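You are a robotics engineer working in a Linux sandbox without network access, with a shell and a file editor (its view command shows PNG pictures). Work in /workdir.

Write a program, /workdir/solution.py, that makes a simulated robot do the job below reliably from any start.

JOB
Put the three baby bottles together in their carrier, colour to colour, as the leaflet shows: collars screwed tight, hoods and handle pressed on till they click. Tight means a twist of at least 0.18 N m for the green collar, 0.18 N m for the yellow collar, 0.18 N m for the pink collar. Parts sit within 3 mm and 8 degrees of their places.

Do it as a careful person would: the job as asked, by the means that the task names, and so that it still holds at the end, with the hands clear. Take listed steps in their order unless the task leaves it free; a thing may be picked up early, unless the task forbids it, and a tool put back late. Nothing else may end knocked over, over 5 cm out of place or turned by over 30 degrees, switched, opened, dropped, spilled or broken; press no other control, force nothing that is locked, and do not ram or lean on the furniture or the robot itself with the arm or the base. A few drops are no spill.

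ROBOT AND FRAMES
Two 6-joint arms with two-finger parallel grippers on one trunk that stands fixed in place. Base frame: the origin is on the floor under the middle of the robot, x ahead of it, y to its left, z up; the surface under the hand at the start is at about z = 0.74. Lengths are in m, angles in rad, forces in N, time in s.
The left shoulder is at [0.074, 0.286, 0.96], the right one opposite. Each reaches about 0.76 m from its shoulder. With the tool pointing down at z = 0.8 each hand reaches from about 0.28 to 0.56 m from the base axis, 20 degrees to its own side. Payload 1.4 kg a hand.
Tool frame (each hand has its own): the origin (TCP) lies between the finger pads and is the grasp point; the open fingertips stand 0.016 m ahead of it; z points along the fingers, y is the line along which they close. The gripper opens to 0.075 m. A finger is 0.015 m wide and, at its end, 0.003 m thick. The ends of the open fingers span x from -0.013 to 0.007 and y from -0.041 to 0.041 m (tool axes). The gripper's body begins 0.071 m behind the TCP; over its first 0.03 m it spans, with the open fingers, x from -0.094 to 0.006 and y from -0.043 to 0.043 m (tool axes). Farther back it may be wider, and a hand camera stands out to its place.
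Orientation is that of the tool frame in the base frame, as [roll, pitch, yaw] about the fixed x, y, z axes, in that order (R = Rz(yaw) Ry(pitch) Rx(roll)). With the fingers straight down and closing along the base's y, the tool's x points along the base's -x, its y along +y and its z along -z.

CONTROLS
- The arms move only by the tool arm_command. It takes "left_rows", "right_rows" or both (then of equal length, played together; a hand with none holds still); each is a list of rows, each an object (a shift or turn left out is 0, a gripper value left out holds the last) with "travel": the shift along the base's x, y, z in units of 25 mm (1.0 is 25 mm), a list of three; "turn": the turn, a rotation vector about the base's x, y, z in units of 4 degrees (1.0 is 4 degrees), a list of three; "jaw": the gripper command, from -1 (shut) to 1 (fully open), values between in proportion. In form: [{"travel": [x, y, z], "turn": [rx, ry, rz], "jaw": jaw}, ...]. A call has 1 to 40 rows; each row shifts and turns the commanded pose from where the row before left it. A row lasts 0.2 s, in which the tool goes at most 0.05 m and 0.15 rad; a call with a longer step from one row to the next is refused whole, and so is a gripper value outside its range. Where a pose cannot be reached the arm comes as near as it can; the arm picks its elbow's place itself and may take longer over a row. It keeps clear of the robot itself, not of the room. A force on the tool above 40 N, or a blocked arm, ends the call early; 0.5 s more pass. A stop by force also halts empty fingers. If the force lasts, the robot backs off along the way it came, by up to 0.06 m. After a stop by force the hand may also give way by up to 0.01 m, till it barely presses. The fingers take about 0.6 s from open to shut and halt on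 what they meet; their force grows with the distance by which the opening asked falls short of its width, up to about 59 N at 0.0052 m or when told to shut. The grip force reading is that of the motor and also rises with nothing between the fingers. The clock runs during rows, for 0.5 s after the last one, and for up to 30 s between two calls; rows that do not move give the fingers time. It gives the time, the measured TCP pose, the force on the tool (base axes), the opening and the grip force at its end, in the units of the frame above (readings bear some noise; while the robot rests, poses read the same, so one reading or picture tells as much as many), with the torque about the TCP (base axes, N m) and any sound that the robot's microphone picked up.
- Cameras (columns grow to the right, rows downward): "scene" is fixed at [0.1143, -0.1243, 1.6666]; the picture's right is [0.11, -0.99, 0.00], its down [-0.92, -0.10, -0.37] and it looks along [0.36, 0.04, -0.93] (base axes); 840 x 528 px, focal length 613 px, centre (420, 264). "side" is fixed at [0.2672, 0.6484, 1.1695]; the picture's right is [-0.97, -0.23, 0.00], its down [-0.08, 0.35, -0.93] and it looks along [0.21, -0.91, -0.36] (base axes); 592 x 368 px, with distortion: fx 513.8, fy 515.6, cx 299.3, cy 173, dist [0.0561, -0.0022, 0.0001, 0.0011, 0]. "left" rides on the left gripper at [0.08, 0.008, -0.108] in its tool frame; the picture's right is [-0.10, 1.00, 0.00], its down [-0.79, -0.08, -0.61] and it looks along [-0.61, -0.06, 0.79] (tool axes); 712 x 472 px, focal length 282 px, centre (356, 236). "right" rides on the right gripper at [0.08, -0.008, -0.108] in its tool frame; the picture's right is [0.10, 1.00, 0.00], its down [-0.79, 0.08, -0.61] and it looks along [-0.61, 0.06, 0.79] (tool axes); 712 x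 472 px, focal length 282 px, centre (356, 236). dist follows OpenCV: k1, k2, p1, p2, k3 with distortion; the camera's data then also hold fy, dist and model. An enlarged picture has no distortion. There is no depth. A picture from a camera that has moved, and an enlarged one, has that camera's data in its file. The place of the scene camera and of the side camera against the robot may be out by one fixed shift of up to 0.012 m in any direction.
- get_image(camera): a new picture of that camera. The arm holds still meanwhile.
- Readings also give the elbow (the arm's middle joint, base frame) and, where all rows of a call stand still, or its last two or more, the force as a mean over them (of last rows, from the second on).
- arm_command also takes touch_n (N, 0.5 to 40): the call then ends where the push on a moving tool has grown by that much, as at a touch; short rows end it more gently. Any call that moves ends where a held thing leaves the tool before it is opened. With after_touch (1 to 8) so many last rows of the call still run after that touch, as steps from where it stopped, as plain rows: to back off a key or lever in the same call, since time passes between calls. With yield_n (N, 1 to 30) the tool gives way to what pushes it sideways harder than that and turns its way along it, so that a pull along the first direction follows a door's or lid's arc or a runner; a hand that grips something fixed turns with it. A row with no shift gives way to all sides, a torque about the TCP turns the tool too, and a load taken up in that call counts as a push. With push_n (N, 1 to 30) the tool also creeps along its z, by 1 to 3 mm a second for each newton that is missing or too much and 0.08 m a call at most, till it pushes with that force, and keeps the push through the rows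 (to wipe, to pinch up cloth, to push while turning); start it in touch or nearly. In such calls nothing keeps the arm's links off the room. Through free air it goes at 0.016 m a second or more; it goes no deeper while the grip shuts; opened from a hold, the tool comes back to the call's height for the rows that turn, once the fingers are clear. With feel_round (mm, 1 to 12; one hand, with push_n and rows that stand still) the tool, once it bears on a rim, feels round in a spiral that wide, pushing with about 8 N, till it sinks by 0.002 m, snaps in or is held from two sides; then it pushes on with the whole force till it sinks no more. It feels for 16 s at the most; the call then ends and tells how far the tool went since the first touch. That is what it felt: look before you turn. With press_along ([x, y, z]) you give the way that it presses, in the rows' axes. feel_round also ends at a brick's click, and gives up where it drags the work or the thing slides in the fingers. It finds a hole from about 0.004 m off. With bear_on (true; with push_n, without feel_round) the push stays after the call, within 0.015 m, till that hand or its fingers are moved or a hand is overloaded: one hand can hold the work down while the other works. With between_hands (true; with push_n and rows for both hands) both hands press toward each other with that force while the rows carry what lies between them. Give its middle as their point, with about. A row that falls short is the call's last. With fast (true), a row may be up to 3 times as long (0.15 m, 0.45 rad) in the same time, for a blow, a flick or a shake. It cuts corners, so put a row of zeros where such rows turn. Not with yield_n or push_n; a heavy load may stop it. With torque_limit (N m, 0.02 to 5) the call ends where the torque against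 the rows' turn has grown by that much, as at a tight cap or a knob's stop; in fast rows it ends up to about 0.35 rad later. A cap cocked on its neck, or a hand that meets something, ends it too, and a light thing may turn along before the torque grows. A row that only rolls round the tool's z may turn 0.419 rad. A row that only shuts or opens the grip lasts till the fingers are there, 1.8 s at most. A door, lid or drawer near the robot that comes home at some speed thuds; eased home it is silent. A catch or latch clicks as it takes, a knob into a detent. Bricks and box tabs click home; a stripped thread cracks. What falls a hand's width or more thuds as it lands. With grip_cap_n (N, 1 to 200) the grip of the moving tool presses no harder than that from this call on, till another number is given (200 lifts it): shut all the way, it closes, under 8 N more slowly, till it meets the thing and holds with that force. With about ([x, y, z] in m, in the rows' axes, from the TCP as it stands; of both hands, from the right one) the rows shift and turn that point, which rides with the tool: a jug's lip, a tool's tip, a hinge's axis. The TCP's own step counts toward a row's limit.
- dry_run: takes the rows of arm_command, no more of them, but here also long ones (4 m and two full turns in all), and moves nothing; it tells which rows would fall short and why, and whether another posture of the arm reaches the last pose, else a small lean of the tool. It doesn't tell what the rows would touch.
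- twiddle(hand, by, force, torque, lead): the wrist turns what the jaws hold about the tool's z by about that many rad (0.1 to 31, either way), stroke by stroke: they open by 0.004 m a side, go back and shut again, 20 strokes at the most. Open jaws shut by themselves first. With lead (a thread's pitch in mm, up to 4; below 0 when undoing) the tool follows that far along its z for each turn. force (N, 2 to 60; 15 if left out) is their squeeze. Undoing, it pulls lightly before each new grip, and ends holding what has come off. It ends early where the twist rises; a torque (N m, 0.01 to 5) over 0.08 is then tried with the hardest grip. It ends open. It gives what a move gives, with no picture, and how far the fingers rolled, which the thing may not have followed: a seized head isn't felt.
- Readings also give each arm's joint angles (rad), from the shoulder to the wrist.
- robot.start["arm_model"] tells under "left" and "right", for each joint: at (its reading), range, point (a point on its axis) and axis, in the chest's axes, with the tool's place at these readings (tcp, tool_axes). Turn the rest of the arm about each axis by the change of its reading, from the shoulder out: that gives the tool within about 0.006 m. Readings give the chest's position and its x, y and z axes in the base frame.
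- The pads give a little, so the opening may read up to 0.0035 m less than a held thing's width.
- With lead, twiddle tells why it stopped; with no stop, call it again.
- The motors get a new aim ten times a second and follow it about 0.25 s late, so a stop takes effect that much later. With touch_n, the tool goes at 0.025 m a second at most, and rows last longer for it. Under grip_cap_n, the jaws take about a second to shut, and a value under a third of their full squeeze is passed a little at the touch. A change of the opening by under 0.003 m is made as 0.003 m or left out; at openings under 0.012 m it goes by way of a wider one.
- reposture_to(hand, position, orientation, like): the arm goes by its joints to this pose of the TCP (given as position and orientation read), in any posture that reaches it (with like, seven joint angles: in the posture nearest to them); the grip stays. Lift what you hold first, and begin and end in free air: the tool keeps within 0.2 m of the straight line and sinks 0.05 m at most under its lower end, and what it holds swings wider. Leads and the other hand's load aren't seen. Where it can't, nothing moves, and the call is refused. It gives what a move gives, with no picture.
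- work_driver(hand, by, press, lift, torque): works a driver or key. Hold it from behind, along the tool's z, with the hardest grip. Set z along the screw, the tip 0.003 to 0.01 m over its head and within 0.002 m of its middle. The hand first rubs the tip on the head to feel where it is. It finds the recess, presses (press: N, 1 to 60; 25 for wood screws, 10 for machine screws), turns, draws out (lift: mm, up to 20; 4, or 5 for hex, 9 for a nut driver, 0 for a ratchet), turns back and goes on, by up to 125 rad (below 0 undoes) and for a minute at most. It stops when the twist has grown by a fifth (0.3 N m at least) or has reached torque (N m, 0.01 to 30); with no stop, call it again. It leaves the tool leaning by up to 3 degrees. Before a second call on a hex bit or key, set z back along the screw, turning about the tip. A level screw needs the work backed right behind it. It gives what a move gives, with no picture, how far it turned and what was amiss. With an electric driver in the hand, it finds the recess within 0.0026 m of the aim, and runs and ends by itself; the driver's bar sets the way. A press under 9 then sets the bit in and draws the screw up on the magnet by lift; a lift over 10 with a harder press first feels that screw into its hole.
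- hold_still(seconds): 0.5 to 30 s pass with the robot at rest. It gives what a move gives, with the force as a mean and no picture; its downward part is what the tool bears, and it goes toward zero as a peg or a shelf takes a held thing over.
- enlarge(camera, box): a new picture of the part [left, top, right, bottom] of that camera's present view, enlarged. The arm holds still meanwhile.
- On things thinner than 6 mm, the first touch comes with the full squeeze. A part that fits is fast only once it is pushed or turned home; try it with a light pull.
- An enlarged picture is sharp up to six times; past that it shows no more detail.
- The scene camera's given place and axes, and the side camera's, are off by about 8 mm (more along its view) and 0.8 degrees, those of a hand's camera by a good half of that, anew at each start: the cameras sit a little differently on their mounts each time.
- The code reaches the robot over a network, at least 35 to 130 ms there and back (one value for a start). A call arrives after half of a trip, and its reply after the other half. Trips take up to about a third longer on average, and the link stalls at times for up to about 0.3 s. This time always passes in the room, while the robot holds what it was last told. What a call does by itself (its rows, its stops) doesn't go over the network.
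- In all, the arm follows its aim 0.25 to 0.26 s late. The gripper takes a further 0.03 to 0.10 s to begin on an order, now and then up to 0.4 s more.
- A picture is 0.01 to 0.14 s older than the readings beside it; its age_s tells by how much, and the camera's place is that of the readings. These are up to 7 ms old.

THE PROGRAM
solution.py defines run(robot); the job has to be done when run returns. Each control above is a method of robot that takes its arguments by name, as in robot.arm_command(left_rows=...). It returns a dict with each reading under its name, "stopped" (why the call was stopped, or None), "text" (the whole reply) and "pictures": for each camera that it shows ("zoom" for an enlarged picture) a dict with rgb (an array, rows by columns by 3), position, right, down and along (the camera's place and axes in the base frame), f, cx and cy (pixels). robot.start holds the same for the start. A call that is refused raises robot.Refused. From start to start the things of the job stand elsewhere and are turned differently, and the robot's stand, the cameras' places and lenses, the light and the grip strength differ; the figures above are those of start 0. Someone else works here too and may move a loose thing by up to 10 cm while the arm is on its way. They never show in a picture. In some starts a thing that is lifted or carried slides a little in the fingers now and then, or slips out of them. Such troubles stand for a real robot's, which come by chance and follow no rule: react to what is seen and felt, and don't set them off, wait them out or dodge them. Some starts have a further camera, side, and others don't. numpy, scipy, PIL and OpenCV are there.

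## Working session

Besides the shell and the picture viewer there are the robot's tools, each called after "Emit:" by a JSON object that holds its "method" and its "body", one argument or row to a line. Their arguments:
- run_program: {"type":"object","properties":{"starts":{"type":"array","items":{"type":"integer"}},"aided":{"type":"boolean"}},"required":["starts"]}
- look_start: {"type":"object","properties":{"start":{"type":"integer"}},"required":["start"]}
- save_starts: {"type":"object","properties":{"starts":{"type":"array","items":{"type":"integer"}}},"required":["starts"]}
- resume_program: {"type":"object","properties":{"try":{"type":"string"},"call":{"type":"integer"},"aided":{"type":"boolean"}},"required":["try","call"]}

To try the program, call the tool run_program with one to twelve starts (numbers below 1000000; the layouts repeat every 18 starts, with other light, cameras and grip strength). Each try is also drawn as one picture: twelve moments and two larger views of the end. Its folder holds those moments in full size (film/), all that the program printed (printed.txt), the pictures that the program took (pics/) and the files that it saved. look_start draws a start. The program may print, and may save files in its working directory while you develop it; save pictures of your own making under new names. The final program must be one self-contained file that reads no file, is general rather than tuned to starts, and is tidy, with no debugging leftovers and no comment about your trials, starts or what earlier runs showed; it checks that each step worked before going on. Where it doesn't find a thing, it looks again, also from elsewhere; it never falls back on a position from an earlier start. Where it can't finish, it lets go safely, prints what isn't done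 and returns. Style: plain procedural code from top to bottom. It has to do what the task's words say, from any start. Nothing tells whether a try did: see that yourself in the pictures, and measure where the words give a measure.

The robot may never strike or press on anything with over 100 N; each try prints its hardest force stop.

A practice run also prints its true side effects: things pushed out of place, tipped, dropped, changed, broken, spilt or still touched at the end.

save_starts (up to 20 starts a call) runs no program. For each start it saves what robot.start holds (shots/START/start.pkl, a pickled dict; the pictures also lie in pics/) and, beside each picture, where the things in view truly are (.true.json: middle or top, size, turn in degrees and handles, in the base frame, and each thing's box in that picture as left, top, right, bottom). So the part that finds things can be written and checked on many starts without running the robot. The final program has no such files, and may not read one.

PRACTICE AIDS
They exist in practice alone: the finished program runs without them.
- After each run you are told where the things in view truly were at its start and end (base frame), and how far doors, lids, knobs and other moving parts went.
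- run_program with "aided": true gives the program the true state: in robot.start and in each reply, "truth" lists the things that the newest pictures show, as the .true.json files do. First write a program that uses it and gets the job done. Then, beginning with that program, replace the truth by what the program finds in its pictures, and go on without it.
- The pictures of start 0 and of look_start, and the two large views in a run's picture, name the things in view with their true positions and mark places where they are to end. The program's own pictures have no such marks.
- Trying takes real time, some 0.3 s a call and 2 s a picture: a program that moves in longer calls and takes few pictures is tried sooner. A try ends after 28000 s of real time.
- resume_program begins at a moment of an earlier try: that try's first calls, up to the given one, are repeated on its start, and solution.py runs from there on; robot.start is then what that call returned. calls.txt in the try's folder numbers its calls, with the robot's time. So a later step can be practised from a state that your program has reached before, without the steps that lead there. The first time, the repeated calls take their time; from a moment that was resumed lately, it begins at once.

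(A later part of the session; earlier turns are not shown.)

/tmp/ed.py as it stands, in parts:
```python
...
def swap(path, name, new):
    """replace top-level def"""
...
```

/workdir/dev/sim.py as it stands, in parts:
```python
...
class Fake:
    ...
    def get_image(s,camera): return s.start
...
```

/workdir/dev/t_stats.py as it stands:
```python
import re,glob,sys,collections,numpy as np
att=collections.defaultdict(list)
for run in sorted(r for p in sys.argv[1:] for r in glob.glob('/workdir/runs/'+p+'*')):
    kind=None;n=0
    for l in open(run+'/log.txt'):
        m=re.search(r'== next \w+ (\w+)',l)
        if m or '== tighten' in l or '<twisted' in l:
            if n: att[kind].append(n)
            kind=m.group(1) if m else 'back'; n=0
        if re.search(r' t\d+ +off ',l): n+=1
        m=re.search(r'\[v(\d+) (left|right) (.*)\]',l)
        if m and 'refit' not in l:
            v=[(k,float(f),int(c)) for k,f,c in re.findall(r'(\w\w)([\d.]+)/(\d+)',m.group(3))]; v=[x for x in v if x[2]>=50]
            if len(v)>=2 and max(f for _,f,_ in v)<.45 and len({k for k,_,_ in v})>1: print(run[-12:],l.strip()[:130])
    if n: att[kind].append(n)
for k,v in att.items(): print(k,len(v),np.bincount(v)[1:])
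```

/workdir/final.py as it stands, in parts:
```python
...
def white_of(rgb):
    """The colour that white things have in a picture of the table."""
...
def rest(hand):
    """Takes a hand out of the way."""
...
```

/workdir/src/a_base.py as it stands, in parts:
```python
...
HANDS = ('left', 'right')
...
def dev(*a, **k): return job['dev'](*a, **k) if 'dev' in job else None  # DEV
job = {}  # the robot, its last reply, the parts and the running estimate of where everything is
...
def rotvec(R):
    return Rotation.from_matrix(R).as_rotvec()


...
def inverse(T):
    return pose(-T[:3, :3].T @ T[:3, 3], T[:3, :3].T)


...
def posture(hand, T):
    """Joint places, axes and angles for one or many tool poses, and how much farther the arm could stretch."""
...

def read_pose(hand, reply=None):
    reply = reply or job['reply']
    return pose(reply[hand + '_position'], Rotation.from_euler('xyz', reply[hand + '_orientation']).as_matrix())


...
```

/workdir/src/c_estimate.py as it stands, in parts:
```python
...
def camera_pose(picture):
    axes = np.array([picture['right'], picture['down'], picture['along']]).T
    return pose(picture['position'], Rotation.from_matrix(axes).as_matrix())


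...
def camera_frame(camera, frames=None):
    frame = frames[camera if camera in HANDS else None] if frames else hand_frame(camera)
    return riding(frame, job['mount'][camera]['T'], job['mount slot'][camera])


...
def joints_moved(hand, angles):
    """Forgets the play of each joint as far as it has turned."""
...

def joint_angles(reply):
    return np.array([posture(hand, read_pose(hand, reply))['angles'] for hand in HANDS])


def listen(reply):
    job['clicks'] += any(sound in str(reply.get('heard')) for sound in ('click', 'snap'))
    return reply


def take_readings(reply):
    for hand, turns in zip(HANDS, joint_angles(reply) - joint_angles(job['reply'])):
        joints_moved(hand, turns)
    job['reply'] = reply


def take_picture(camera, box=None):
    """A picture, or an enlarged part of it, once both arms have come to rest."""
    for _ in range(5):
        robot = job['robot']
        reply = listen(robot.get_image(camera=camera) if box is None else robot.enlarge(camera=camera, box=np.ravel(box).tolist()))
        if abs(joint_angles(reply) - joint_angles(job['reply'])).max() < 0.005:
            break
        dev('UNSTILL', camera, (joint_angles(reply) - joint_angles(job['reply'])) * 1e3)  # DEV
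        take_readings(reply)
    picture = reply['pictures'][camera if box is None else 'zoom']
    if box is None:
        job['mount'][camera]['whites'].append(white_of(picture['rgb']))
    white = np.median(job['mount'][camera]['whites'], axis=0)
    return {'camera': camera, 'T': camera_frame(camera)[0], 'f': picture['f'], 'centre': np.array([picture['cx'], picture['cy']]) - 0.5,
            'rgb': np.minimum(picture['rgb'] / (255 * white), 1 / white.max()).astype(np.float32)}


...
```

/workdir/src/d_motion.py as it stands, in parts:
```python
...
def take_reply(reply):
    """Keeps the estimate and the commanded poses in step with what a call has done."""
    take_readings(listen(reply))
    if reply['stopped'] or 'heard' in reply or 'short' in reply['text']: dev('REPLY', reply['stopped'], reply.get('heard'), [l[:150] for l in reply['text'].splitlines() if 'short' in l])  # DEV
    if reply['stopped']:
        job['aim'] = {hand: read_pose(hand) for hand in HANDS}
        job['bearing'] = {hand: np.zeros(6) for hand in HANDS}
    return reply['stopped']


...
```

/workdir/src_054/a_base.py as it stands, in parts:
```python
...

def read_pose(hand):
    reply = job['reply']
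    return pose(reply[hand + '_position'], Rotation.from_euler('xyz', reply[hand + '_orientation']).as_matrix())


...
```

Emit:
{"method": "run_program", "body": {
  "starts": [95],
  "aided": true
}}

```text
start 95: the program crashed; ended at 2 s after 3 calls; force stops 0; side effects: none; picture: runs/055_start95/film.png
truly, at the start (base frame, m): bottle carrier middle [0.487, 0.12, 0.753], turned -88.0 degrees; green baby bottle middle [0.417, 0.303, 0.796], turned -82.0 degrees; vent insert middle [0.367, 0.105, 0.749], turned -21.0 degrees; bottle teat middle [0.276, 0.133, 0.758], turned 163.0 degrees; yellow baby bottle middle [0.276, 0.054, 0.796], turned 105.0 degrees; vent insert middle [0.238, -0.199, 0.749], turned 172.0 degrees; bottle teat middle [0.377, 0.006, 0.758], turned -56.0 degrees; pink baby bottle middle [0.533, 0.315, 0.796], turned -49.0 degrees; vent insert middle [0.247, -0.109, 0.749], turned 66.0 degrees; bottle teat middle [0.261, 0.2, 0.758], turned -53.0 degrees; green collar middle [0.301, 0.302, 0.749], turned 28.0 degrees; green hood middle [0.554, -0.06, 0.763], turned 124.0 degrees; yellow collar middle [0.376, 0.177, 0.749], turned 49.0 degrees; yellow hood middle [0.366, -0.093, 0.763], turned 70.0 degrees; pink collar middle [0.223, 0.298, 0.749], turned -152.0 degrees; pink hood middle [0.487, -0.146, 0.763], turned 154.0 degrees
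truly, at the end (base frame, m): bottle carrier middle [0.487, 0.12, 0.753], turned -88.0 degrees; green baby bottle middle [0.417, 0.303, 0.796], turned -82.0 degrees; vent insert middle [0.367, 0.105, 0.749], turned -21.0 degrees; bottle teat middle [0.276, 0.133, 0.758], turned 163.0 degrees; yellow baby bottle middle [0.276, 0.054, 0.796], turned 105.0 degrees; vent insert middle [0.238, -0.199, 0.749], turned 172.0 degrees; bottle teat middle [0.377, 0.006, 0.758], turned -56.0 degrees; pink baby bottle middle [0.533, 0.315, 0.796], turned -49.0 degrees; vent insert middle [0.247, -0.109, 0.749], turned 66.0 degrees; bottle teat middle [0.261, 0.2, 0.758], turned -53.0 degrees; green collar middle [0.301, 0.302, 0.749], turned 28.0 degrees; green hood middle [0.554, -0.06, 0.763], turned 124.0 degrees; yellow collar middle [0.376, 0.177, 0.749], turned 49.0 degrees; yellow hood middle [0.366, -0.093, 0.763], turned 70.0 degrees; pink collar middle [0.223, 0.298, 0.749], turned -152.0 degrees; pink hood middle [0.487, -0.146, 0.763], turned 154.0 degrees
{'stopped': None, 'taken': ''}
[0.3097, 0.3637, 0.99] [3.119, 0.021, -3.138] 1.4
Traceback (most recent call last):
  File "solution.py", line 6, in run
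    r=robot.enlarge(camera='left',box=[0,0,300,200]); print(r['left_position'],r['left_orientation'],r['t'],r['pictures']['zoom']['position'])
                                                            ~^^^^^^^^^^^^^^^^^
KeyError: 'left_position'
```

```bash
cd /workdir; cat > /tmp/e1.py <<'E'
import sys; sys.path.insert(0,'/tmp'); from ed import *
swap('c_estimate.py','joint_angles','')
swap('c_estimate.py','take_readings','''def take_readings(reply):
    before = {hand: posture(hand, read_pose(hand))['angles'] for hand in HANDS}
    job['reply'] = listen(reply)
    for hand in HANDS:
        joints_moved(hand, posture(hand, read_pose(hand))['angles'] - before[hand])


def has_drifted(camera, picture):
    """Whether a hand's picture was taken from elsewhere than its last readings say."""
    drift = inverse(read_pose(camera) @ job['mount'][camera]['T']) @ camera_pose(picture)
    return np.linalg.norm(drift[:3, 3]) > 0.002 or np.linalg.norm(rotvec(drift[:3, :3])) > 0.007
''')
swap('c_estimate.py','take_picture','''def take_picture(camera, box=None):
    """A picture, or an enlarged part of it, once the camera has come to rest."""
    robot = job['robot']
    for retakes in range(4):
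        reply = listen(robot.get_image(camera=camera) if box is None else robot.enlarge(camera=camera, box=np.ravel(box).tolist()))
        picture = reply['pictures'][camera if box is None else 'zoom']
        if retakes == 3 or camera not in HANDS or not has_drifted(camera, picture):
            break
        dev('drifted', camera, (camera_pose(picture) - read_pose(camera) @ job['mount'][camera]['T'])[:3, 3] * 1e3)  # DEV
        take_readings(robot.hold_still(seconds=0.5))
    if box is None:
        job['mount'][camera]['whites'].append(white_of(picture['rgb']))
    white = np.median(job['mount'][camera]['whites'], axis=0)
    return {'camera': camera, 'T': camera_frame(camera)[0], 'f': picture['f'], 'centre': np.array([picture['cx'], picture['cy']]) - 0.5,
            'rgb': np.minimum(picture['rgb'] / (255 * white), 1 / white.max()).astype(np.float32)}
''')
sub('d_motion.py','take_readings(listen(reply))','take_readings(reply)')
sub('a_base.py','''def read_pose(hand, reply=None):
    reply = reply or job['reply']
''','''def read_pose(hand):
    reply = job['reply']
''')
E
python3 /tmp/e1.py; sed -n 422,475p src/c_estimate.py; grep -n "gap" src/g_plan.py | head -20; cat dev/sim.py | head -60
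```

```text
        if part['fit'] > max(best[0], least) and part['seen'] >= 30:
            best = (part['fit'], part['seen'], job['x'], P)
        if best[0] > 0.85:
            break
    part['fit'], part['seen'], job['x'], job['P'] = best


def listen(reply):
    job['clicks'] += any(sound in str(reply.get('heard')) for sound in ('click', 'snap'))
    return reply


def take_readings(reply):
    before = {hand: posture(hand, read_pose(hand))['angles'] for hand in HANDS}
    job['reply'] = listen(reply)
    for hand in HANDS:
        joints_moved(hand, posture(hand, read_pose(hand))['angles'] - before[hand])


def has_drifted(camera, picture):
    """Whether a hand's picture was taken from elsewhere than its last readings say."""
    drift = inverse(read_pose(camera) @ job['mount'][camera]['T']) @ camera_pose(picture)
    return np.linalg.norm(drift[:3, 3]) > 0.002 or np.linalg.norm(rotvec(drift[:3, :3])) > 0.007


def take_picture(camera, box=None):
    """A picture, or an enlarged part of it, once the camera has come to rest."""
    robot = job['robot']
    for retakes in range(4):
        reply = listen(robot.get_image(camera=camera) if box is None else robot.enlarge(camera=camera, box=np.ravel(box).tolist()))
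        picture = reply['pictures'][camera if box is None else 'zoom']
        if retakes == 3 or camera not in HANDS or not has_drifted(camera, picture):
            break
        dev('drifted', camera, (camera_pose(picture) - read_pose(camera) @ job['mount'][camera]['T'])[:3, 3] * 1e3)  # DEV
        take_readings(robot.hold_still(seconds=0.5))
    if box is None:
        job['mount'][camera]['whites'].append(white_of(picture['rgb']))
    white = np.median(job['mount'][camera]['whites'], axis=0)
    return {'camera': camera, 'T': camera_frame(camera)[0], 'f': picture['f'], 'centre': np.array([picture['cx'], picture['cy']]) - 0.5,
            'rgb': np.minimum(picture['rgb'] / (255 * white), 1 / white.max()).astype(np.float32)}


def close_up(camera, middle, reach):
    """A picture that shows all within reach of a point, as large as it can."""
    mount = job['mount'][camera]
    pixel, depth = project(dict(mount, T=camera_frame(camera)[0]), middle)
    half = mount['size'] / 2 * np.clip(2 * mount['f'] * reach / max(depth, 0.02) / mount['size'][1], 1 / 6, 1)
    centre = np.clip(pixel, half, mount['size'] - half)
    return take_picture(camera, [centre - half, centre + half])


def sharp_picture(camera):
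    """The camera's whole view, put together from four enlarged quarters."""
    width, height = job['mount'][camera]['size'] / 2
12:    gap, exposed = survey_poses(room, poses, body)
13:    if gap.min() < least:
16:    return steps @ (1 + 25 * ramp(gap, 0.045, 0) ** 2 + 30 * exposed)[1:]
162:        gap, exposed = survey_poses(room, poses[fit], body)
163:        tight = 0.012 / np.maximum(gap, MM) + 0.008 / np.maximum(slack[fit], MM)
164:        costs[fit] = np.where(gap > margin, tight + 20 * exposed + 3 * (high[fit] < 0.004), np.inf)
266:    gap = gap_to_parts(rooms[0], grid + 0.005 * UP)
268:    rank = np.linalg.norm(grid[:, :2] - [0.38, 0], axis=1) - 10 * gap
269:    free = (gap > SHAPES[part['kind']]['radius'] + 0.012) & (inside > 0.02) & (np.linalg.norm((grid - avoid)[:, :2], axis=1) > 0.1)
325:        if np.isfinite(cost) and gap_to_parts(rooms[hand], points + shifts[1:, None]).min() > 0.004:
345:    gap, exposed = survey_poses(room_for(hand), poses, hand_points(0.075))
347:    costs += 3 * hidden_shares(hand, poses, middle + block(*[(-10, 0, 10)] * 3), parts) + 20 * exposed - 10 * gap
350:    for i in [i for i in np.argsort(costs) if gap[i] > 0.02][:40]:
359:# the gap at which it is lined up, how much of the joint a close look takes in, and how far it may seem beside and above its place
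367:    return dict(zip(('meets', 'clears', 'lift', 'gap', 'sight', 'play', 'proud'), np.array(SEATS[kind]) * MM),
from lay import *
HANDLES={0:(.58,-.24),1:(.67,-.37),2:(.59,-.15),3:(.68,-.18),4:(.37,-.17),5:(.47,-.08),6:(.37,-.35),7:(.36,-.2),9:(.52,-.31),10:(.41,-.22),12:(.28,-.16),13:(.62,-.27),14:(.527,-.202),15:(.32,-.36),16:(.43,-.31)}
class Fake:
    Refused=KeyError
    def __init__(s,n): s.start=pickle.load(open(f'/workdir/shots/{n}/start.pkl','rb'))
    def get_image(s,camera): return s.start
def setpose(h,T,w=None):
    job['reply']=dict(job['reply']); job['reply'][h+'_position']=T[:3,3]; job['reply'][h+'_orientation']=Rotation.from_matrix(T[:3,:3]).as_euler('xyz')
    if w is not None: job['reply'][h+'_width']=w
def all_truth(n):
    import glob
    L=layout(n)
    for m in range(500,520):
        if m%18==n: L+=layout(m)
    for f in glob.glob('/workdir/runs/03[34]_start*/survey.pkl'):
        if int(f.split('start')[1].split('/')[0])%18==n: L+=pickle.load(open(f,'rb'))[1]
    out=[]
    for t in L:
        if not any(t['name']==u['name'] and np.hypot(*np.subtract(t['centre'],u['centre'])[:2])<.01 for u in out): out.append(t)
    return out
def setup(n):
    job.clear(); start_job(Fake(n)); list_kit(); from_truth([t for t in all_truth(n) if 'handle' not in t['name']])
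    job['parts'].append(add_part('handle','white',pose([*HANDLES.get(n,(.45,-.42)),TABLE]),np.zeros(6)))
    job['kit']=list(job['parts']); mark_patch()
    for h in HANDS: setpose(h,rest_pose(h))
import i_steps as S
def fake():
    def take(p,g,c): p['c']=c; p['g']=g; return True
    def deliver(p,g,seat):
        c=p['c']; out.append(f"{p['kind'][:2]}:{c['hand'][0]}{c['tilt']/DEG:.0f}/{c['cost']:.1f}")
        if p['kind'] in('bottle','handle'): put_at(p,pose(seat_point(seat)),np.zeros(6)); p['loose']=False
        else: join(p,seat['base'],seat['at'])
    def set_down(p,g,spots):
        c=p['c']; h=c['hand']; pt=grip_point(p,g); local=inverse(grasp_pose(pt,g,heading(h,pt)+c['turn'],c['tilt']))@part_pose(p)
        cost,T,spot=best_set_down(h,p,local,spots)
        out.append(f"SHIFT({p['name']} {pt[:2].round(2)} {h[0]}{c['tilt']/DEG:.0f} tip{g['tip']*1e3:.0f} c{c['cost']:.1f} ->{spot[:2].round(2)} lean{np.degrees(np.arccos(min(1,(T@local)[2,2]))):.0f})"); put_at(p,pose(spot),np.zeros(6))
    def tighten(b):
        c=split(b); s=longest_stroke(c,b); join(c,b,UP*.1015); job['tight'].add(b['colour']); out.append(f"tw{s['span']/DEG:.0f}" if np.isfinite(s['cost']) else 'NOSTROKE')
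    def sweep(p):
        b=best_sweep(p); out.append(f"SWEEP({p['name']} {b})")
        if b: P=sweep_poses(p,*b[1]); put_at(p,pose((P[-1]-P[1])[:3,3])@part_pose(p),np.zeros(6)); out.append(str(part_pose(p)[:3,3])+'   ')
        return b is not None
    S.sweep=sweep; S.twist_on=tighten
    S.take,S.deliver,S.set_down,S.tighten=take,deliver,set_down,tighten
out=[]
if __name__=='__main__':
  fake()
  for n in (map(int,sys.argv[1:]) if sys.argv[1:] else range(18)):
    setup(n); out.clear(); t0=time.time()
    try:
        for _ in range(30):
            if not S.advance(): break
    except Exception as e: out.append(repr(e))
    print(f"L{n}",' '.join(o for o in out if not(o[2]==':' and float(o.split('/')[1])<4) and o!='tw90'),'%.0fs'%(time.time()-t0),flush=True)
```

```bash
cd /workdir; cat src/g_plan.py; cat src/e_room.py
```

```text
from f_find import *
# ---------------------------------------------------------------- choosing routes

def swing(hand, A, B):
    """Poses from A to B with every joint turning evenly."""
    a, b = posture(hand, np.array([A, B]))['angles']
    return tool_at(hand, np.linspace(a, b, int((abs(b - a) * [1, 1, 1, 0.6, 0.6, 0.4]).max() / 0.04) + 2))


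def way_cost(room, poses, body, least):
    """The length of a way, with a surcharge where it is tight."""
    gap, exposed = survey_poses(room, poses, body)
    if gap.min() < least:
        return np.inf
    steps = np.linalg.norm(np.diff(spread(poses, np.array([[0, 0, 0], [0, 0, -0.2], [0.1, 0, -0.1]])), axis=0), axis=2).max(1)
    return steps @ (1 + 25 * ramp(gap, 0.045, 0) ** 2 + 30 * exposed)[1:]


def ways_up(room, T, body):
    """Straight ways from a pose into more open space, as (cost, poses)."""
    hand = room['hand']
    least = min(survey_poses(room, T[None], body)[0][0] - 0.003, 0.01)
    slack = min(reach_slack(hand, T[None])[0], 0.002)
    ways = [(0.0, T[None])]
    for rise, back in itertools.product((0, 0.03, 0.06, 0.1, 0.14, 0.18, 0.24), (0, 0.02, 0.07, 0.14)):
        top = pose(rise * UP - back * level(heading(hand, T[:3, 3]))) @ T
        poses = between(T, top, np.linspace(0, 1, int(np.hypot(rise, back) / 0.016) + 2))
        if rise + back and reach_slack(hand, poses).min() > slack - 0.001:
            ways.append((way_cost(room, poses, body, least), poses))
    return [way for way in ways if np.isfinite(way[0])]


def paced(room, poses, body):
    """Thins out the poses of a way, one for each row, so that the hand goes faster the more room it has."""
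    pace = np.clip(0.9 * survey_poses(room, poses, body)[0][1:], 0.012, 0.043)
    rows = np.cumsum(np.maximum(np.linalg.norm(np.diff(poses[:, :3, 3], axis=0), axis=1) / pace,
                                np.linalg.norm(rotvec(poses[1:, :3, :3] @ poses[:-1, :3, :3].transpose(0, 2, 1)), axis=1) / pace / 3))
    if not len(rows):
        return poses
    marks = np.interp(np.linspace(0, rows[-1], int(rows[-1]) + 2)[1:], np.r_[0, rows], np.arange(len(poses)))
    return np.array([between(poses[int(mark)], poses[int(np.ceil(mark))], [mark % 1])[0] for mark in marks])


def route(hand, goal, body):
    """Poses that take a hand to the goal clear of everything, or None."""
    room, start = room_for(hand), tool_pose(hand)
    least = min(survey_poses(room, np.array([start, goal]), body)[0].min() - 0.003, 0.01)
    if survey_poses(room, goal[None], body)[0][0] < 0.001 or reach_slack(hand, goal[None])[0] < -0.003:
        return None
    perch = hand_at(hand, (heading(hand, start[:3, 3]) + heading(hand, goal[:3, 3])) / 2, 0.42, 1.15, 55 * DEG)
    choices = []
    for (up_cost, up), (down_cost, down) in itertools.product(ways_up(room, start, body), ways_up(room, goal, body)):
        for stops in ([up[-1], down[-1]], [up[-1], perch, down[-1]]):
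            length = np.linalg.norm(np.diff(np.array(stops)[:, :3, 3], axis=0), axis=1).sum()
            choices.append((up_cost + down_cost, length, up, stops, down))
    best_cost, best = np.inf, None
    for number, (cost, length, up, stops, down) in enumerate(sorted(choices, key=lambda choice: choice[0] + choice[1])):
        if cost + length > best_cost - 0.1 or (number > 60 and best is not None):
            break
        across = np.concatenate([swing(hand, A, B) for A, B in zip(stops, stops[1:])])
        if survey_poses(room, across[::5], body)[0].min() > least:
            cost += way_cost(room, across, body, least)
            if cost < best_cost:
                best_cost, best = cost, (up, across, down[::-1])
    job['route'] = (number, best_cost)  # DEV
    return best and np.concatenate([paced(room, leg, body) for leg in best if len(leg) > 1])


def hand_at(hand, angle, distance, height, tilt):
    """A tool pose in line with the arm."""
    return pose(arm_base(hand) * [1, 1, 0] + distance * level(angle) + height * UP, leaning(angle, tilt))


def rest_pose(hand):
    return hand_at(hand, 42 * DEG * SIDE[hand], 0.25, 1.02, 10 * DEG)


# ---------------------------------------------------------------- choosing grips

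TILTS = np.arange(15, 73, 3) * DEG
TURNS = np.arange(-70, 71, 10) * DEG
FINGERTIP = np.array([6.5, 0, 16.5]) * MM   # the lowest corner of a leaning finger
FINGER_LENGTH = 82.5 * MM


def make_grips(rows):
    """From the fingertips' height above the part's foot in mm, the squeeze in N and the opening that is read in mm."""
    return {kind: {'tip': tip * MM, 'force': force, 'width': width * MM, 'open': min(2 * SHAPES[kind]['radius'] + 0.018, 0.075),
                   'widest': (width + 6) * MM, 'along': 0.0, 'tilts': TILTS} for kind, (tip, force, width) in rows.items()}


GRIPS = make_grips({'bottle': (62, 20, 46), 'vent': (6, 12, 33), 'teat': (8.5, 9, 20), 'collar': (2.5, 25, 43.7),
                    'hood': (3, 15, 42), 'handle': (160, 35, 28.5)})
# these reach farther and into tighter places, but only do for moving a part on the table
HIGH_GRIPS = make_grips({'bottle': (78, 20, 46), 'vent': (13.8, 12, 15.5), 'teat': (24, 9, 8), 'collar': (11, 25, 39),
                         'hood': (28, 10, 36), 'handle': (120, 35, 13)})
LYING_GRIP_AT = {'bottle': 58 * MM, 'vent': 9 * MM, 'teat': 8 * MM, 'collar': 6 * MM, 'hood': 12 * MM, 'handle': 125 * MM}


def upright(part):
    return part_pose(part)[2, 2] > 0.85


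def lying(part):
    return abs(part_pose(part)[2, 2]) <= 0.85


def heights(part):
    return apply(part_pose(part), part_points(part))[:, 2]


def perched(part):
    """Whether a vent or teat is on a bottle, where the usual grip would take hold of what is under it too."""
    return part['kind'] in ('vent', 'teat') and part_pose(part)[2, 3] > TABLE + 0.08


def grips_for(part):
    """The grips by which a part can be moved on the table, each with a surcharge."""
    kind = part['kind']
    if perched(part) and upright(part):
        return [(HIGH_GRIPS[kind], 0)]
    if upright(part):
        return [(GRIPS[kind], 0), (dict(HIGH_GRIPS[kind], widest=0.075), 4)]
    along = LYING_GRIP_AT[kind]
    tip = max(heights(part).min() + 0.004 - apply(part_pose(part), along * UP)[2], -0.013)
    width = (HIGH_GRIPS if kind == 'handle' else GRIPS)[kind]['width']
    return [(dict(GRIPS[kind], along=along, tip=tip, width=width, widest=0.075, tilts=np.arange(-36, 55, 6) * DEG), 0)]


def grip_point(part, grip):
    """The point from which a grip's height counts."""
    T = part_pose(part)
    return apply(T, grip['along'] * UP) + (T[:3, 2] - UP) * grip['tip'] * upright(part)


def headroom(part, grip):
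    """How far the fingers must rise from a grip to be clear above the part."""
    return heights(part).max() - grip_point(part, grip)[2] - grip['tip'] + 0.012


def grasp_pose(point, grip, yaw, tilt):
    """The tool pose that takes a part with its grip point here."""
    R = leaning(yaw, tilt)
    depth, rise = -4 * np.cos(2 * tilt) * MM, max(0, -11.5 * np.sin(tilt)) * MM
    return pose(point + (grip['tip'] + rise) * UP + depth * level(yaw) - R @ FINGERTIP, R)


def turns_for(hand, part):
    """The turns from the arm's heading at which the fingers can close on a part."""
    if not lying(part):
        return TURNS
    T = part_pose(part)
    return (np.arctan2(T[1, 2], T[0, 2]) - heading(hand, T[:3, 3]) + [0, np.pi]) % (2 * np.pi) - np.pi


def pose_costs(room, poses, body, lift, margin=0.003):
    """How awkward each tool pose is; it must be clear of everything and within reach, also when raised by lift."""
    slack, high = (reach_slack(room['hand'], raised(poses, height)) for height in (0, lift))
    slack = np.minimum(slack, reach_slack(room['hand'], raised(poses, min(lift, 0.05))))
    costs, fit = np.full(len(poses), np.inf), slack > 0.005
    if fit.any():
        gap, exposed = survey_poses(room, poses[fit], body)
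        tight = 0.012 / np.maximum(gap, MM) + 0.008 / np.maximum(slack[fit], MM)
        costs[fit] = np.where(gap > margin, tight + 20 * exposed + 3 * (high[fit] < 0.004), np.inf)
    return costs


def grasp_costs(room, point, grip, lift, turns=TURNS):
    """The cost of gripping at a place for each tilt (rows) and each turn from the arm's heading (columns)."""
    poses = np.array([grasp_pose(point, grip, heading(room['hand'], point) + turn, tilt) for tilt in grip['tilts'] for turn in turns])
    costs = pose_costs(room, poses, hand_points(grip['open']), lift).reshape(-1, len(turns))
    return costs + 2 * (grip['tilts'][:, None] - 30 * DEG) ** 2 + 0.5 * turns ** 2


def taking_costs(part, grip, leave_out=(), later=False):
    """The costs of taking a part with either hand, raised near grips that have already failed where it is."""
    point, costs = grip_point(part, grip), {}
    for hand in HANDS:
        turns = turns_for(hand, part)
        costs[hand] = grasp_costs(room_for(hand, [part, *leave_out], True, later), point, grip, headroom(part, grip) + 0.013, turns)
        costs[hand][headroom(part, grip) * np.cos(grip['tilts']) > FINGER_LENGTH] = np.inf
        for balk in part['balks']:
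            if balk['hand'] == hand and np.linalg.norm(balk['place'] - middle_of(part)) < 0.02:
                costs[hand] += 1 + 4 * np.exp(-((grip['tilts'][:, None] - balk['tilt']) / 0.2) ** 2 - ((turns - balk['turn']) / 0.4) ** 2)
    return costs


def taking_cost(part, leave_out=(), later=False):
    return min(costs.min() + extra for grip, extra in grips_for(part) for costs in taking_costs(part, grip, leave_out, later).values())


def seat_point(seat):
    return apply(part_pose(seat['base']), seat['at'])


def room_at(seat, hand):
    return room_for(hand, [seat['base']] if seat['base']['kind'] != 'carrier' else [], True)


def placing_costs(seat, grip):
    return {hand: grasp_costs(room_at(seat, hand), seat_point(seat), grip, seat['lift']) for hand in HANDS}


def best_carry(taking, placing):
    """The cheapest hand and tilt for both ends of a carry, with the turn for taking."""
    options = [{'cost': taking[hand][i].min() + placing[hand][i].min(), 'hand': hand, 'tilt': tilt, 'turn': TURNS[taking[hand][i].argmin()]}
               for hand in HANDS for i, tilt in enumerate(TILTS)]
    return min(options, key=lambda option: option['cost'])


def longest_stroke(collar, bottle):
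    """The hand, tilt and two turns between which a collar on its bottle can be twisted farthest."""
    options = []
    for hand, costs in taking_costs(collar, GRIPS['collar'], [bottle]).items():
        for i, first, last in itertools.product(range(len(TILTS)), range(len(TURNS)), range(len(TURNS))):
            if 0 < first - last <= 9:
                options.append({'cost': costs[i, last:first + 1].max() - 3 * (TURNS[first] - TURNS[last]), 'hand': hand,
                                'tilt': TILTS[i], 'turn': TURNS[first], 'span': TURNS[first] - TURNS[last]})
    return min(options, key=lambda option: option['cost'])


def upright_tilt(local):
    """The tool's tilt at which a part that it holds at this local pose stands upright."""
    return np.arctan2(-local[0, 2], -local[2, 2])


def hold_pose(local, foot, yaw):
    """The tool pose that stands a part, held at this local pose, upright with its foot here."""
    R = leaning(yaw, upright_tilt(local))
    R = turn_onto(R @ local[:3, 2], UP) @ R
    return pose(foot - R @ local[:3, 3], R)


def in_hand(part):
    return inverse(tool_pose(part['holder'])) @ part_pose(part)


def holding_costs(part, grip, seat, yaws):
    """How awkward it is to stand a held part on its seat with the hand coming from each of these headings."""
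    poses = np.array([hold_pose(in_hand(part), seat_point(seat), yaw) for yaw in yaws])
    return pose_costs(room_at(seat, part['holder']), poses, hand_points(grip['open']), seat['lift'], 0.0005)


def hidden_shares(hand, poses, points, parts):
    """For each tool pose, what share of the points other parts hide from the hand's camera."""
    eyes = np.repeat((poses @ job['mount'][hand]['T'])[:, :3, 3], len(points), axis=0)
    hidden = np.zeros(len(eyes), bool)
    for part, shape, _, foot, axis in solids(all_frames()):
        if part not in parts:
            hidden |= covers(shape, foot, axis, np.tile(points, (len(poses), 1)), eyes, 0)
    return hidden.reshape(len(poses), -1).mean(1)


def best_yaw(part, grip, seat):
    """The heading from which a held part is easiest to stand on its seat, and stays in the camera's sight."""
    hand, yaws = part['holder'], heading(part['holder'], seat_point(seat)) + TURNS
    poses = np.array([hold_pose(in_hand(part), seat_point(seat), yaw) for yaw in yaws])
    hidden = hidden_shares(hand, poses, seat_point(seat) + part_points(part)[::3], [part, seat['base']])
    return yaws[(holding_costs(part, grip, seat, yaws) + 0.5 * TURNS ** 2 + 1.5 * hidden).argmin()]


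def free_spots(part, avoid):
    """Free places on the table, away from a point, from which both hands can take a part later on, as (cost, place)."""
    rooms, grip = [room_for(hand, [part], True, True) for hand in HANDS], GRIPS[part['kind']]
    grid = np.array(list(itertools.product(np.arange(0.26, 0.6, 0.02), np.arange(-0.3, 0.31, 0.02), [TABLE])))
    gap = gap_to_parts(rooms[0], grid + 0.005 * UP)
    inside = -(grid[:, :2] @ job['patch'][:, :2].T + job['patch'][:, 2]).max(1)
    rank = np.linalg.norm(grid[:, :2] - [0.38, 0], axis=1) - 10 * gap
    free = (gap > SHAPES[part['kind']]['radius'] + 0.012) & (inside > 0.02) & (np.linalg.norm((grid - avoid)[:, :2], axis=1) > 0.1)
    spots = []
    for spot in grid[free][np.argsort(rank[free])]:
        if len(spots) < 16 and all(np.linalg.norm(spot - other) > 0.035 for _, other in spots):
            spots.append((sum(np.minimum(grasp_costs(room, spot, grip, 0.05).min(1), 8).mean() for room in rooms), spot))
    return spots


def best_set_down(hand, part, local, spots):
    """Where and how to set a held part down, as upright as the hand can hold it: (cost, tool pose, place)."""
    points, ideal, shape = apply(local, part_points(part)), upright_tilt(local), SHAPES[part['kind']]
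    limits = np.array([(-90, 90), (-42, 66), (-36, 57), (-30, 51), (-24, 45), (-15, 36)]) * DEG
    options = []
    for (cost, spot), turn, lean in itertools.product(spots, np.arange(-100, 101, 20) * DEG, np.unique(np.clip(ideal, *limits.T)) - ideal):
        yaw = heading(hand, spot) + turn
        T = turn_about(spot, lean * np.cross(level(yaw), UP)) @ hold_pose(local, spot, yaw)
        T = raised(T, TABLE - min(apply(T, points)[:, 2].min(), apply(T, FINGER)[:, 2].min() - 0.001))
        options.append((cost + 0.5 * turn ** 2 + 8 * abs(lean) * shape['height'] / shape['radius'], T, spot))
    if not options:
        return np.inf, None, None
    body = np.r_[hand_points(GRIPS[part['kind']]['open']), points[::3]]
    costs = pose_costs(room_for(hand, [part], True), np.array([T for _, T, _ in options]), body, 0.04) + [cost for cost, _, _ in options]
    return (costs.min(),) + options[costs.argmin()][1:]


def best_shift(part, spots):
    """The cheapest way to take a part and stand it on one of the spots."""
    options = [{'cost': np.inf}]
    for grip, extra in grips_for(part):
        for hand, costs in taking_costs(part, grip).items():
            point, turns = grip_point(part, grip), turns_for(hand, part)
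            for i, j in np.argwhere(np.isfinite(costs)):
                if lying(part) or j == costs[i].argmin():
                    local = inverse(grasp_pose(point, grip, heading(hand, point) + turns[j], grip['tilts'][i])) @ part_pose(part)
                    options.append({'cost': costs[i, j] + best_set_down(hand, part, local, spots)[0] + extra,
                                    'hand': hand, 'grip': grip, 'tilt': grip['tilts'][i], 'turn': turns[j]})
    return min(options, key=lambda option: option['cost'])


def sweep_poses(part, hand, side, turn, tilt, length):
    """Tool poses in which the flat side of the shut fingers pushes a part sideways over the table."""
    middle, points = middle_of(part), apply(part_pose(part), part_points(part))
    yaw = heading(hand, middle) + turn
    R = leaning(yaw, tilt) @ rot(UP * side * 90 * DEG)
    tip = np.r_[middle[:2], TABLE + 0.008] + 0.0055 * level(yaw) + ((points - middle) @ R[:, 0]).min() * R[:, 0]
    return np.array([pose(tip + step * R[:, 0] - R @ FINGERTIP, R) for step in np.arange(-0.012, length + MM, 0.012)])


def best_sweep(part, leave_out=()):
    """How best to push a part to where a hand can take it: (cost, what sweep_poses takes), or None."""
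    rooms = {hand: room_for(hand, [part, *leave_out], True) for hand in HANDS}
    points, options = apply(part_pose(part), part_points(part)), []
    for hand, side, turn, length in itertools.product(HANDS, (-1, 1), np.arange(-20, 21, 5) * DEG, (0.036, 0.06, 0.084)):
        ways = {tilt: sweep_poses(part, hand, side, turn, tilt, length) for tilt in TILTS[7:17]}
        cost, tilt = min((pose_costs(rooms[hand], poses, hand_points(0), 0.03, 0).max(), tilt) for tilt, poses in ways.items())
        shifts = ways[tilt][1:, :3, 3] - ways[tilt][1, :3, 3]
        if np.isfinite(cost) and gap_to_parts(rooms[hand], points + shifts[1:, None]).min() > 0.004:
            cost += min(grasp_costs(rooms[taker], grip_point(part, grip) + shifts[-1], grip, 0.04, turns_for(taker, part)).min() + extra
                        for taker in HANDS for grip, extra in grips_for(part))
            options.append((cost + 10 * length, (hand, side, turn, tilt, length)))
    job['options'] = options  # DEV
    return min((option for option in options if np.isfinite(option[0])), default=None)


def sweeping_cost(part, leave_out=()):
    return (best_sweep(part, leave_out) or [np.inf])[0] + 3


def best_lookout(hand, parts, middle):
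    """Poses from which an idle hand's camera sees the parts well, and from the side of the working hand's."""
    mount, poses, costs = job['mount'][hand], [], []
    for turn, tilt, roll, distance in itertools.product(range(-45, 46, 15), (3, 18, 33), (-70, 0, 70), (0.13, 0.19, 0.27)):
        R = leaning(heading(hand, middle) + turn * DEG, tilt * DEG) @ rot(UP * roll * DEG)
        poses.append(pose(middle - distance * R @ mount['T'][:3, 2], R))
        costs.append(0.6 * (roll != 0))
    poses, costs = (np.array(values)[reach_slack(hand, np.array(poses)) > 0.01] for values in (poses, costs))
    gap, exposed = survey_poses(room_for(hand), poses, hand_points(0.075))
    frames, ahead = all_frames(), unit((middle - camera_frame(OTHER[hand])[0][:3, 3]) * [1, 1, 0])
    costs += 3 * hidden_shares(hand, poses, middle + block(*[(-10, 0, 10)] * 3), parts) + 20 * exposed - 10 * gap
    costs -= np.linalg.norm(np.cross((poses @ mount['T'])[:, :3, 2], ahead), axis=1)
    pieces, options = solids(frames), []
    for i in [i for i in np.argsort(costs) if gap[i] > 0.02][:40]:
        view = dict(mount, T=poses[i] @ mount['T'], rgb=np.zeros(tuple(mount['size'][::-1]) + (0,)))
        there = dict(frames, **{hand: (poses[i], frames[hand][1])})
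        counts = [sum(len(edge['points']) for _, edge in visible_edges(view, part, there, pieces)) for part in parts]
        options.append((costs[i] - np.log(np.add(counts, 2)).mean(), i))
    return [poses[i] for _, i in sorted(options)[:3]]


# For each kind of part, in mm: how far above its seat it first meets its base, passes over it, and should be able to go;
# the gap at which it is lined up, how much of the joint a close look takes in, and how far it may seem beside and above its place
SEATS = {'bottle': (20, 20, 60, 4, 65, 4, 9), 'handle': (18, 18, 180, 3, 80, 2.5, 4), 'vent': (11, 11, 50, 2.4, 45, 1.5, 2.8),
         'teat': (4, 4, 45, 2.4, 45, 0.9, 2.8), 'collar': (9.1, 42, 70, 2.4, 50, 1.6, 2.8), 'hood': (7.5, 38, 70, 2.4, 55, 2, 2.8)}


def make_seat(kind, base, colour=None):
    """Where a part of this kind belongs on its base."""
    at = ON_BOTTLE[kind] * UP if kind in ON_BOTTLE else RING_AT.get(colour, PEG_AT)
    return dict(zip(('meets', 'clears', 'lift', 'gap', 'sight', 'play', 'proud'), np.array(SEATS[kind]) * MM),
                base=base, at=at, clicks=job['clicks'])


def clicked(seat):
    return job['clicks'] > seat['clicks']
from d_motion import *
# ---------------------------------------------------------------- room for the hands

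AMPLE = 0.05                                     # no gap needs to be wider
PLATE_HALF = np.array([0.115, 0.0525, PLATE])
WORK_HALF_WIDTH = 0.6


def block(xs, ys, zs):
    return np.array(list(itertools.product(xs, ys, zs))) * MM


def skin(corners, spacing):
    """Points spread over the skin of a convex body."""
    points = []
    for a, b, c in corners[ConvexHull(corners).simplices]:
        count = int(2 * max(np.linalg.norm([a - b, b - c, c - a], axis=1)) / spacing) + 1
        points += [a + (b - a) * i / count + (c - a) * j / count for i in range(count + 1) for j in range(count + 1 - i)]
    points = np.r_[corners, points]
    return points[np.union1d(np.unique(np.floor(points / spacing), axis=0, return_index=True)[1], np.arange(len(corners)))]


FINGER = np.concatenate([skin(slab_corners(i), spacing * MM) for i, spacing in enumerate((6, 9, 14, 18))])
BODY = np.concatenate([skin(block((-94, 7), (-46, 46), (-66, -101)), 20 * MM),      # palm
                       skin(block((-76, -12), (-32, 32), (-101, -140)), 30 * MM),   # motor
                       skin(block((-96, 8), (-48, 48), (-140, -215)), 34 * MM),     # wrist
                       skin(block((-12, 72), (-12, 12), (-116, -132)), 20 * MM),    # camera's stalk
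                       skin(block((70, 106), (-23, 23), (-101, -137)), 16 * MM)])   # camera


def hand_points(width):
    finger = FINGER + [0, width / 2, 0]
    return np.r_[BODY, finger, finger * [1, -1, 1]]


def part_points(part):
    """Points over a part's skin, in its own frame."""
    circle = np.array([level(angle) for angle in np.arange(0, 360, 30) * DEG] + [np.zeros(3)])
    points = []
    for name, _, foot in part['pieces']:
        shape = SHAPES[name]
        for i in np.linspace(0, len(shape['radii']) - 1, int(shape['height'] / 0.008) + 2).astype(int):
            points.append(foot + shape['radii'][i] * circle + shape['heights'][i] * UP)
    if part['kind'] == 'carrier':
        points.append(block((-1, 1), (-1, 1), (0, 1)) / MM * PLATE_HALF)
    return np.concatenate(points)


def body_of(hand, width=None):
    """Points over a hand and what it holds, in the tool's frame."""
    loads = [apply(inverse(tool_pose(hand)) @ part_pose(part), part_points(part)) for part in job['parts'] if part['holder'] == hand]
    return np.concatenate([hand_points(opening(hand) if width is None else width)] + loads)


def forearm_points(hand, poses):
    joints = posture(hand, poses)['points']
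    spine = np.r_[np.linspace(joints[:, 2], joints[:, 3], 7), joints[None, :, 4]].transpose(1, 0, 2)
    return (spine[:, :, None] + 0.05 * np.r_[np.eye(3), -np.eye(3)]).reshape(len(poses), -1, 3)


def room_for(hand, leave_out=(), alone=False, later=False):
    """What stands in a hand's way: alone, as if the other arm had gone; later, as if the carrier were full."""
    standing = [part for part in job['parts'] if part['holder'] is None and part not in leave_out]
    pieces = [piece for piece in solids(all_frames()) if piece[0] in standing]
    if later:
        pieces += [(part, SHAPES[kind], colour, foot + ON_BOTTLE.get(kind, 0) * UP, UP)
                   for part, shape, colour, foot, _ in pieces if shape is SHAPES['ring'] for kind in ('bottle', 'hood')]
    T = tool_pose(OTHER[hand])
    arm = np.r_[apply(T, body_of(OTHER[hand])), forearm_points(OTHER[hand], T[None])[0]]
    return {'hand': hand, 'pieces': pieces, 'arm': None if alone else cKDTree(arm),
            'plates': [inverse(part_pose(part)) for part in standing if part['kind'] == 'carrier']}


def gap_to_parts(room, points):
    """How far each point is from the parts."""
    flat = points.reshape(-1, 3)
    gap = np.full(len(flat), AMPLE)
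    low = np.flatnonzero(flat[:, 2] < TABLE + 0.24)
    x, y, z = flat[low].T.copy()
    for _, shape, _, foot, axis in room['pieces']:
        middle = foot + axis * shape['height'] / 2
        size = abs(axis) * shape['height'] / 2 + shape['radius'] * np.sqrt(1.001 - axis ** 2) + AMPLE
        near = low[(abs(x - middle[0]) < size[0]) & (abs(y - middle[1]) < size[1]) & (z < middle[2] + size[2])]
        height = (flat[near] - foot) @ axis
        aside = np.linalg.norm(flat[near] - foot - np.outer(height, axis), axis=1) - np.interp(height, shape['heights'], shape['bulk'])
        gap[near] = np.minimum(gap[near], np.maximum(aside, abs(height - shape['height'] / 2) - shape['height'] / 2))
    for plate in room['plates']:
        near = low[z < TABLE + AMPLE]
        gap[near] = np.minimum(gap[near], (abs(apply(plate, flat[near])) - PLATE_HALF).max(1))
    return gap.reshape(points.shape[:-1])


def survey_poses(room, poses, body):
    """For each tool pose: its gap to the parts and the other arm, and how much of it is low down beyond the kit's patch."""
    points = spread(poses, body)
    gap = gap_to_parts(room, points).min(1)
    trunk_front = 0.1 + 0.062 * ramp(points[..., 2], 1.04, 0.96)
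    gap = np.min([gap, (points[..., 0] - trunk_front).min(1), WORK_HALF_WIDTH - abs(points[..., 1]).max(1),
                  points[:, :len(BODY), 2].min(1) - TABLE], axis=0)
    if room['arm']:
        own = np.concatenate([points[:, ::3], forearm_points(room['hand'], poses)], 1)
        gap = np.minimum(gap, room['arm'].query(own, distance_upper_bound=AMPLE + 0.025)[0].min(1) - 0.025)
    outside = (points[:, ::2, :2] @ job['patch'][:, :2].T + job['patch'][:, 2]).max(-1)
    return gap, (ramp(outside, 0.005, 0.04) * ramp(points[:, ::2, 2] - TABLE, 0.26, 0.03) ** 2).mean(1)


def mark_patch():
    """Notes the patch of table that the kit covers; beyond it other things stand."""
    points = np.concatenate([apply(part_pose(part), part_points(part))[::7, :2] for part in job['parts']]).astype(np.float32)
    job['patch'] = ConvexHull(cv2.approxPolyDP(cv2.convexHull(points * 1000), 5, True)[:, 0] * MM).equations
```

```bash
cd /workdir; python3 dev/t_stats.py 054; for d in runs/054_*; do echo $d $(awk '/== next/{n=$6" "$7} /  off /{c[n]++} END{for(k in c) if(c[k]>4) printf "%s:%d ",k,c[k]}' $d/log.txt); done
```

```text
054_start100 1398s c687 t1011  [v221 right bo0.14/169 ho0.14/66 bo0.25/126 ca0.00/105 bo0.26/228]
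054_start101 403s c260 t375  [v87 left te0.09/124 ho0.01/139 bo0.37/137 bo0.31/159 ha0.22/192 ve0.27/140]
/054_start95 321s c228 t324  [v77 left bo0.31/71 ho0.00/61]
/054_start95 2311s c1017 t1619  [v334 right ha0.32/213 bo0.20/123 bo0.04/249 bo0.07/91 ca0.03/389]
/054_start95 2325s c1026 t1626  [v347 right ha0.26/205 bo0.08/131 bo0.31/213 bo0.02/80 ca0.20/453]
/054_start95 2466s c1134 t1791  [v379 right bo0.03/94 bo0.01/231 bo0.09/68 ca0.05/352 ha0.24/199]
bottle 30 [13 14  3]
vent 30 [ 5 12  7  4  1  1]
teat 30 [10  8  8  3  0  1]
collar 30 [ 6  9 10  3  2]
back 30 [ 7 17  2  3  1]
hood 30 [ 5 11  9  4  0  1]
handle 11 [1 3 3 1 1 0 0 1 1]
runs/054_start100 yellow collar:5 white handle:9 blue vent:6 green collar:5 amber teat:11
runs/054_start101 blue vent:7 green collar:5 amber teat:6
runs/054_start105 pink collar:5 blue vent:9 green collar:6
runs/054_start106 pink collar:5 white handle:5 blue vent:8 amber teat:7
runs/054_start92 pink collar:5 blue vent:6 green collar:6 amber teat:7
runs/054_start93 blue vent:12 green collar:5 amber teat:6
runs/054_start95 pink collar:6 white handle:11 blue vent:5 amber teat:9
runs/054_start96 yellow collar:5 blue vent:7 amber teat:6
runs/054_start98 pink collar:5 blue vent:8 green collar:5 amber teat:7
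runs/054_start99 yellow hood:6 pink collar:8 yellow collar:8 blue vent:9 green collar:7 amber teat:5
```

```bash
cd /workdir; awk '/== next white handle/{p=1} p' runs/054_start100/log.txt | grep -v "\[v\|creep" | cut -c1-140 | head -90
```

```text
2434s c1083 t1704 == next white handle [ 0.402 -0.237] left 2.6 <handle c1083>
2434s c1083 t1704 travel right [ 0.246 -0.467  1.02 ] (4, np.float64(0.7658884119103799)) 17
2438s c1085 t1711 travel left [ 0.399 -0.228  0.953] (4, np.float64(0.4727279079475791)) 12
2443s c1091 t1717 at white handle left tilt 63 turn -10 miss [ 0.689  1.278 -0.101] [1.7 1.7 0.2] 0.88
2445s c1094 t1720 held [150.7   0.4  85.4] [ 0.5 -1.1] 0.0288 0.98
2446s c1094 t1720 travel left [ 0.606 -0.003  0.956] (215, np.float64(3.2299119240528533)) 27
2451s c1095 t1727 travel right [ 0.612 -0.162  0.875] (5, np.float64(0.6420136400095495)) 26
2457s c1098 t1733  <over c1098>
2457s c1098 t1733   home [ -3.4   0.4 -23.3]
2459s c1099 t1737   home [-1.6 -2.4 -1. ]
2461s c1100 t1740   home [-2.2  0.5 -1.5]
2461s c1101 t1740   home [ 0.2 -0.4  2.6]
2464s c1102 t1744   home [-1.2  0.1 -1.6]
2466s c1103 t1746   home [-0.3 -1.9  0.1]
2466s c1104 t1747   home [ 1.5 -0.4  1.6]
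2467s c1105 t1748   home [0.477 0.351 1.06 ]
2467s c1106 t1749   home [0.472 0.352 1.161]
2468s c1107 t1750   pre [-0.5 -0.4  1.7]
2470s c1109 t1750   off [0.4 1.9 1.7] 0.3 True 0.98 0.96
2470s c1109 t1750   home [-0.4 -1.9  1.3]
2471s c1110 t1752   home [ 0.4 -1.8  2.3]
2473s c1111 t1755   home [-0.214  0.245  0.115]
2473s c1111 t1755   pre [ 0.2 -0.2  2.9]
2475s c1113 t1755   off [ 0.  -0.7  2.5] 0.1 True 0.98 0.95
2480s c1116 t1757 lowered 15.2 [0.3, 0.7, 4.7]
2485s c1117 t1759   home [ 1.8 -1.7  3.5]
2488s c1118 t1762   home [ 3.9 -2.4  3.4]
2491s c1119 t1766   home [ 0.956 -0.23   0.362]
2491s c1120 t1766   home [ 1.067 -0.117  0.871]
2492s c1121 t1767   home [ 1.067 -0.117  0.871]
2492s c1122 t1768   home [-0.669  1.04  -0.046]
2493s c1123 t1769   home [-0.562  1.049  0.156]
2493s c1124 t1769   home [-0.2  1.3  0.3]
2494s c1125 t1770   home [0.883 0.067 1.293]
2495s c1126 t1771   pre [-0.3 -0.4  1.6]
2497s c1128 t1771   off [ 1.3 -2.1  0.7] 0.4 True 0.97 0.94
2497s c1128 t1771   home [-1.3  2.1  2.3]
2499s c1129 t1775   home [ 1.3 -1.5  2.9]
2502s c1130 t1778   home [-0.838  0.131 -1.054]
2502s c1131 t1779   home [ 1.2 -1.   1.6]
2503s c1132 t1780   home [ 1.3 -1.   1.8]
2505s c1133 t1783   home [ 2.5 -2.2  3.2]
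2507s c1134 t1786   home [ 1.6 -0.3  0.8]
2507s c1135 t1787   home [ 1.6 -0.3  0.9]
2508s c1136 t1788   home [0.718 0.394 0.985]
2508s c1137 t1788   pre [-0.7 -0.4  1.9]
2510s c1139 t1788   off [ 0.1 -0.2  2.1] 0.0 True 0.97 0.92
2516s c1142 t1791 lowered 15.1 [-0.9, -0.2, 3.4]
2519s c1143 t1793   home [ 0.8 -0.3  4.9]
2523s c1144 t1796   home [ 3.3 -2.8  1.6]
2525s c1145 t1800   home [ 1.3 -0.6  1.6]
2525s c1146 t1800   home [ 1.2 -0.8  1.7]
2527s c1147 t1804   home [1.1 0.2 1.7]
2530s c1148 t1807   home [ 0.102 -0.657 -0.889]
2530s c1149 t1808   home [ 0.142 -0.899 -0.989]
2531s c1150 t1808   home [ 0.151 -0.906 -0.884]
2531s c1151 t1809   home [ 0.526 -0.895 -0.067]
2532s c1152 t1810   pre [ 0.3 -0.9  3.9]
2534s c1154 t1810   off [ 1.4 -1.5  3.3] 0.4 True 0.96 0.94
2534s c1154 t1810   home [-1.4  1.5 -0.3]
2535s c1155 t1812   home [-0.7  0.6  1.4]
2535s c1156 t1812   home [-0.6  0.8  1.4]
2536s c1157 t1813   home [-0.5  1.   1.4]
2536s c1158 t1814   home [-1.201 -0.808  1.186]
2537s c1159 t1815   home [-0.4  0.7  1.5]
2537s c1160 t1816   home [0.1 0.6 1.7]
2540s c1161 t1819   home [1.068 0.491 0.218]
2540s c1162 t1820   home [ 1.  -1.3  1.1]
2541s c1163 t1820   pre [-1.2  0.9  1.9]
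2543s c1165 t1820   off [-1.2  0.2  2. ] 0.2 True 0.95 0.93
2543s c1165 t1820   home [ 1.24  -0.178  0.977]
2544s c1166 t1822   home [1.3 0.3 1.6]
2544s c1167 t1823   home [1.3 0.3 1.5]
2545s c1168 t1824   home [ 0.293 -1.255  1.014]
2545s c1169 t1825   home [ 0.6 -0.1  1.3]
2546s c1170 t1825   home [-1.7  1.3 -0.9]
2546s c1171 t1826   home [-2.3  0.1 -0.8]
2547s c1172 t1827   home [-1.9  0.7 -0.7]
2547s c1173 t1828   home [-1.5  0.6 -0.6]
2548s c1174 t1828   pre [0.4 0.3 2.2]
2550s c1176 t1828   off [1.2 0.7 2.3] 0.4 True 0.98 0.92
2550s c1176 t1828   home [-1.192 -0.684  0.678]
2551s c1177 t1830   home [-0.958 -0.294  0.986]
2552s c1178 t1831   home [-0.943 -0.196  1.079]
2552s c1179 t1832   home [ 0.6 -0.1  1.9]
2554s c1180 t1835   home [ 0.779  0.143 -0.158]
2555s c1181 t1836   home [ 1.2 -1.1  1.7]
2557s c1182 t1839   home [-0.017 -0.287 -0.475]
2557s c1182 t1839   pre [0.  0.3 3.5]
2559s c1184 t1839   off [-0.1  0.   3.3] 0.1 True 0.97 0.95
```

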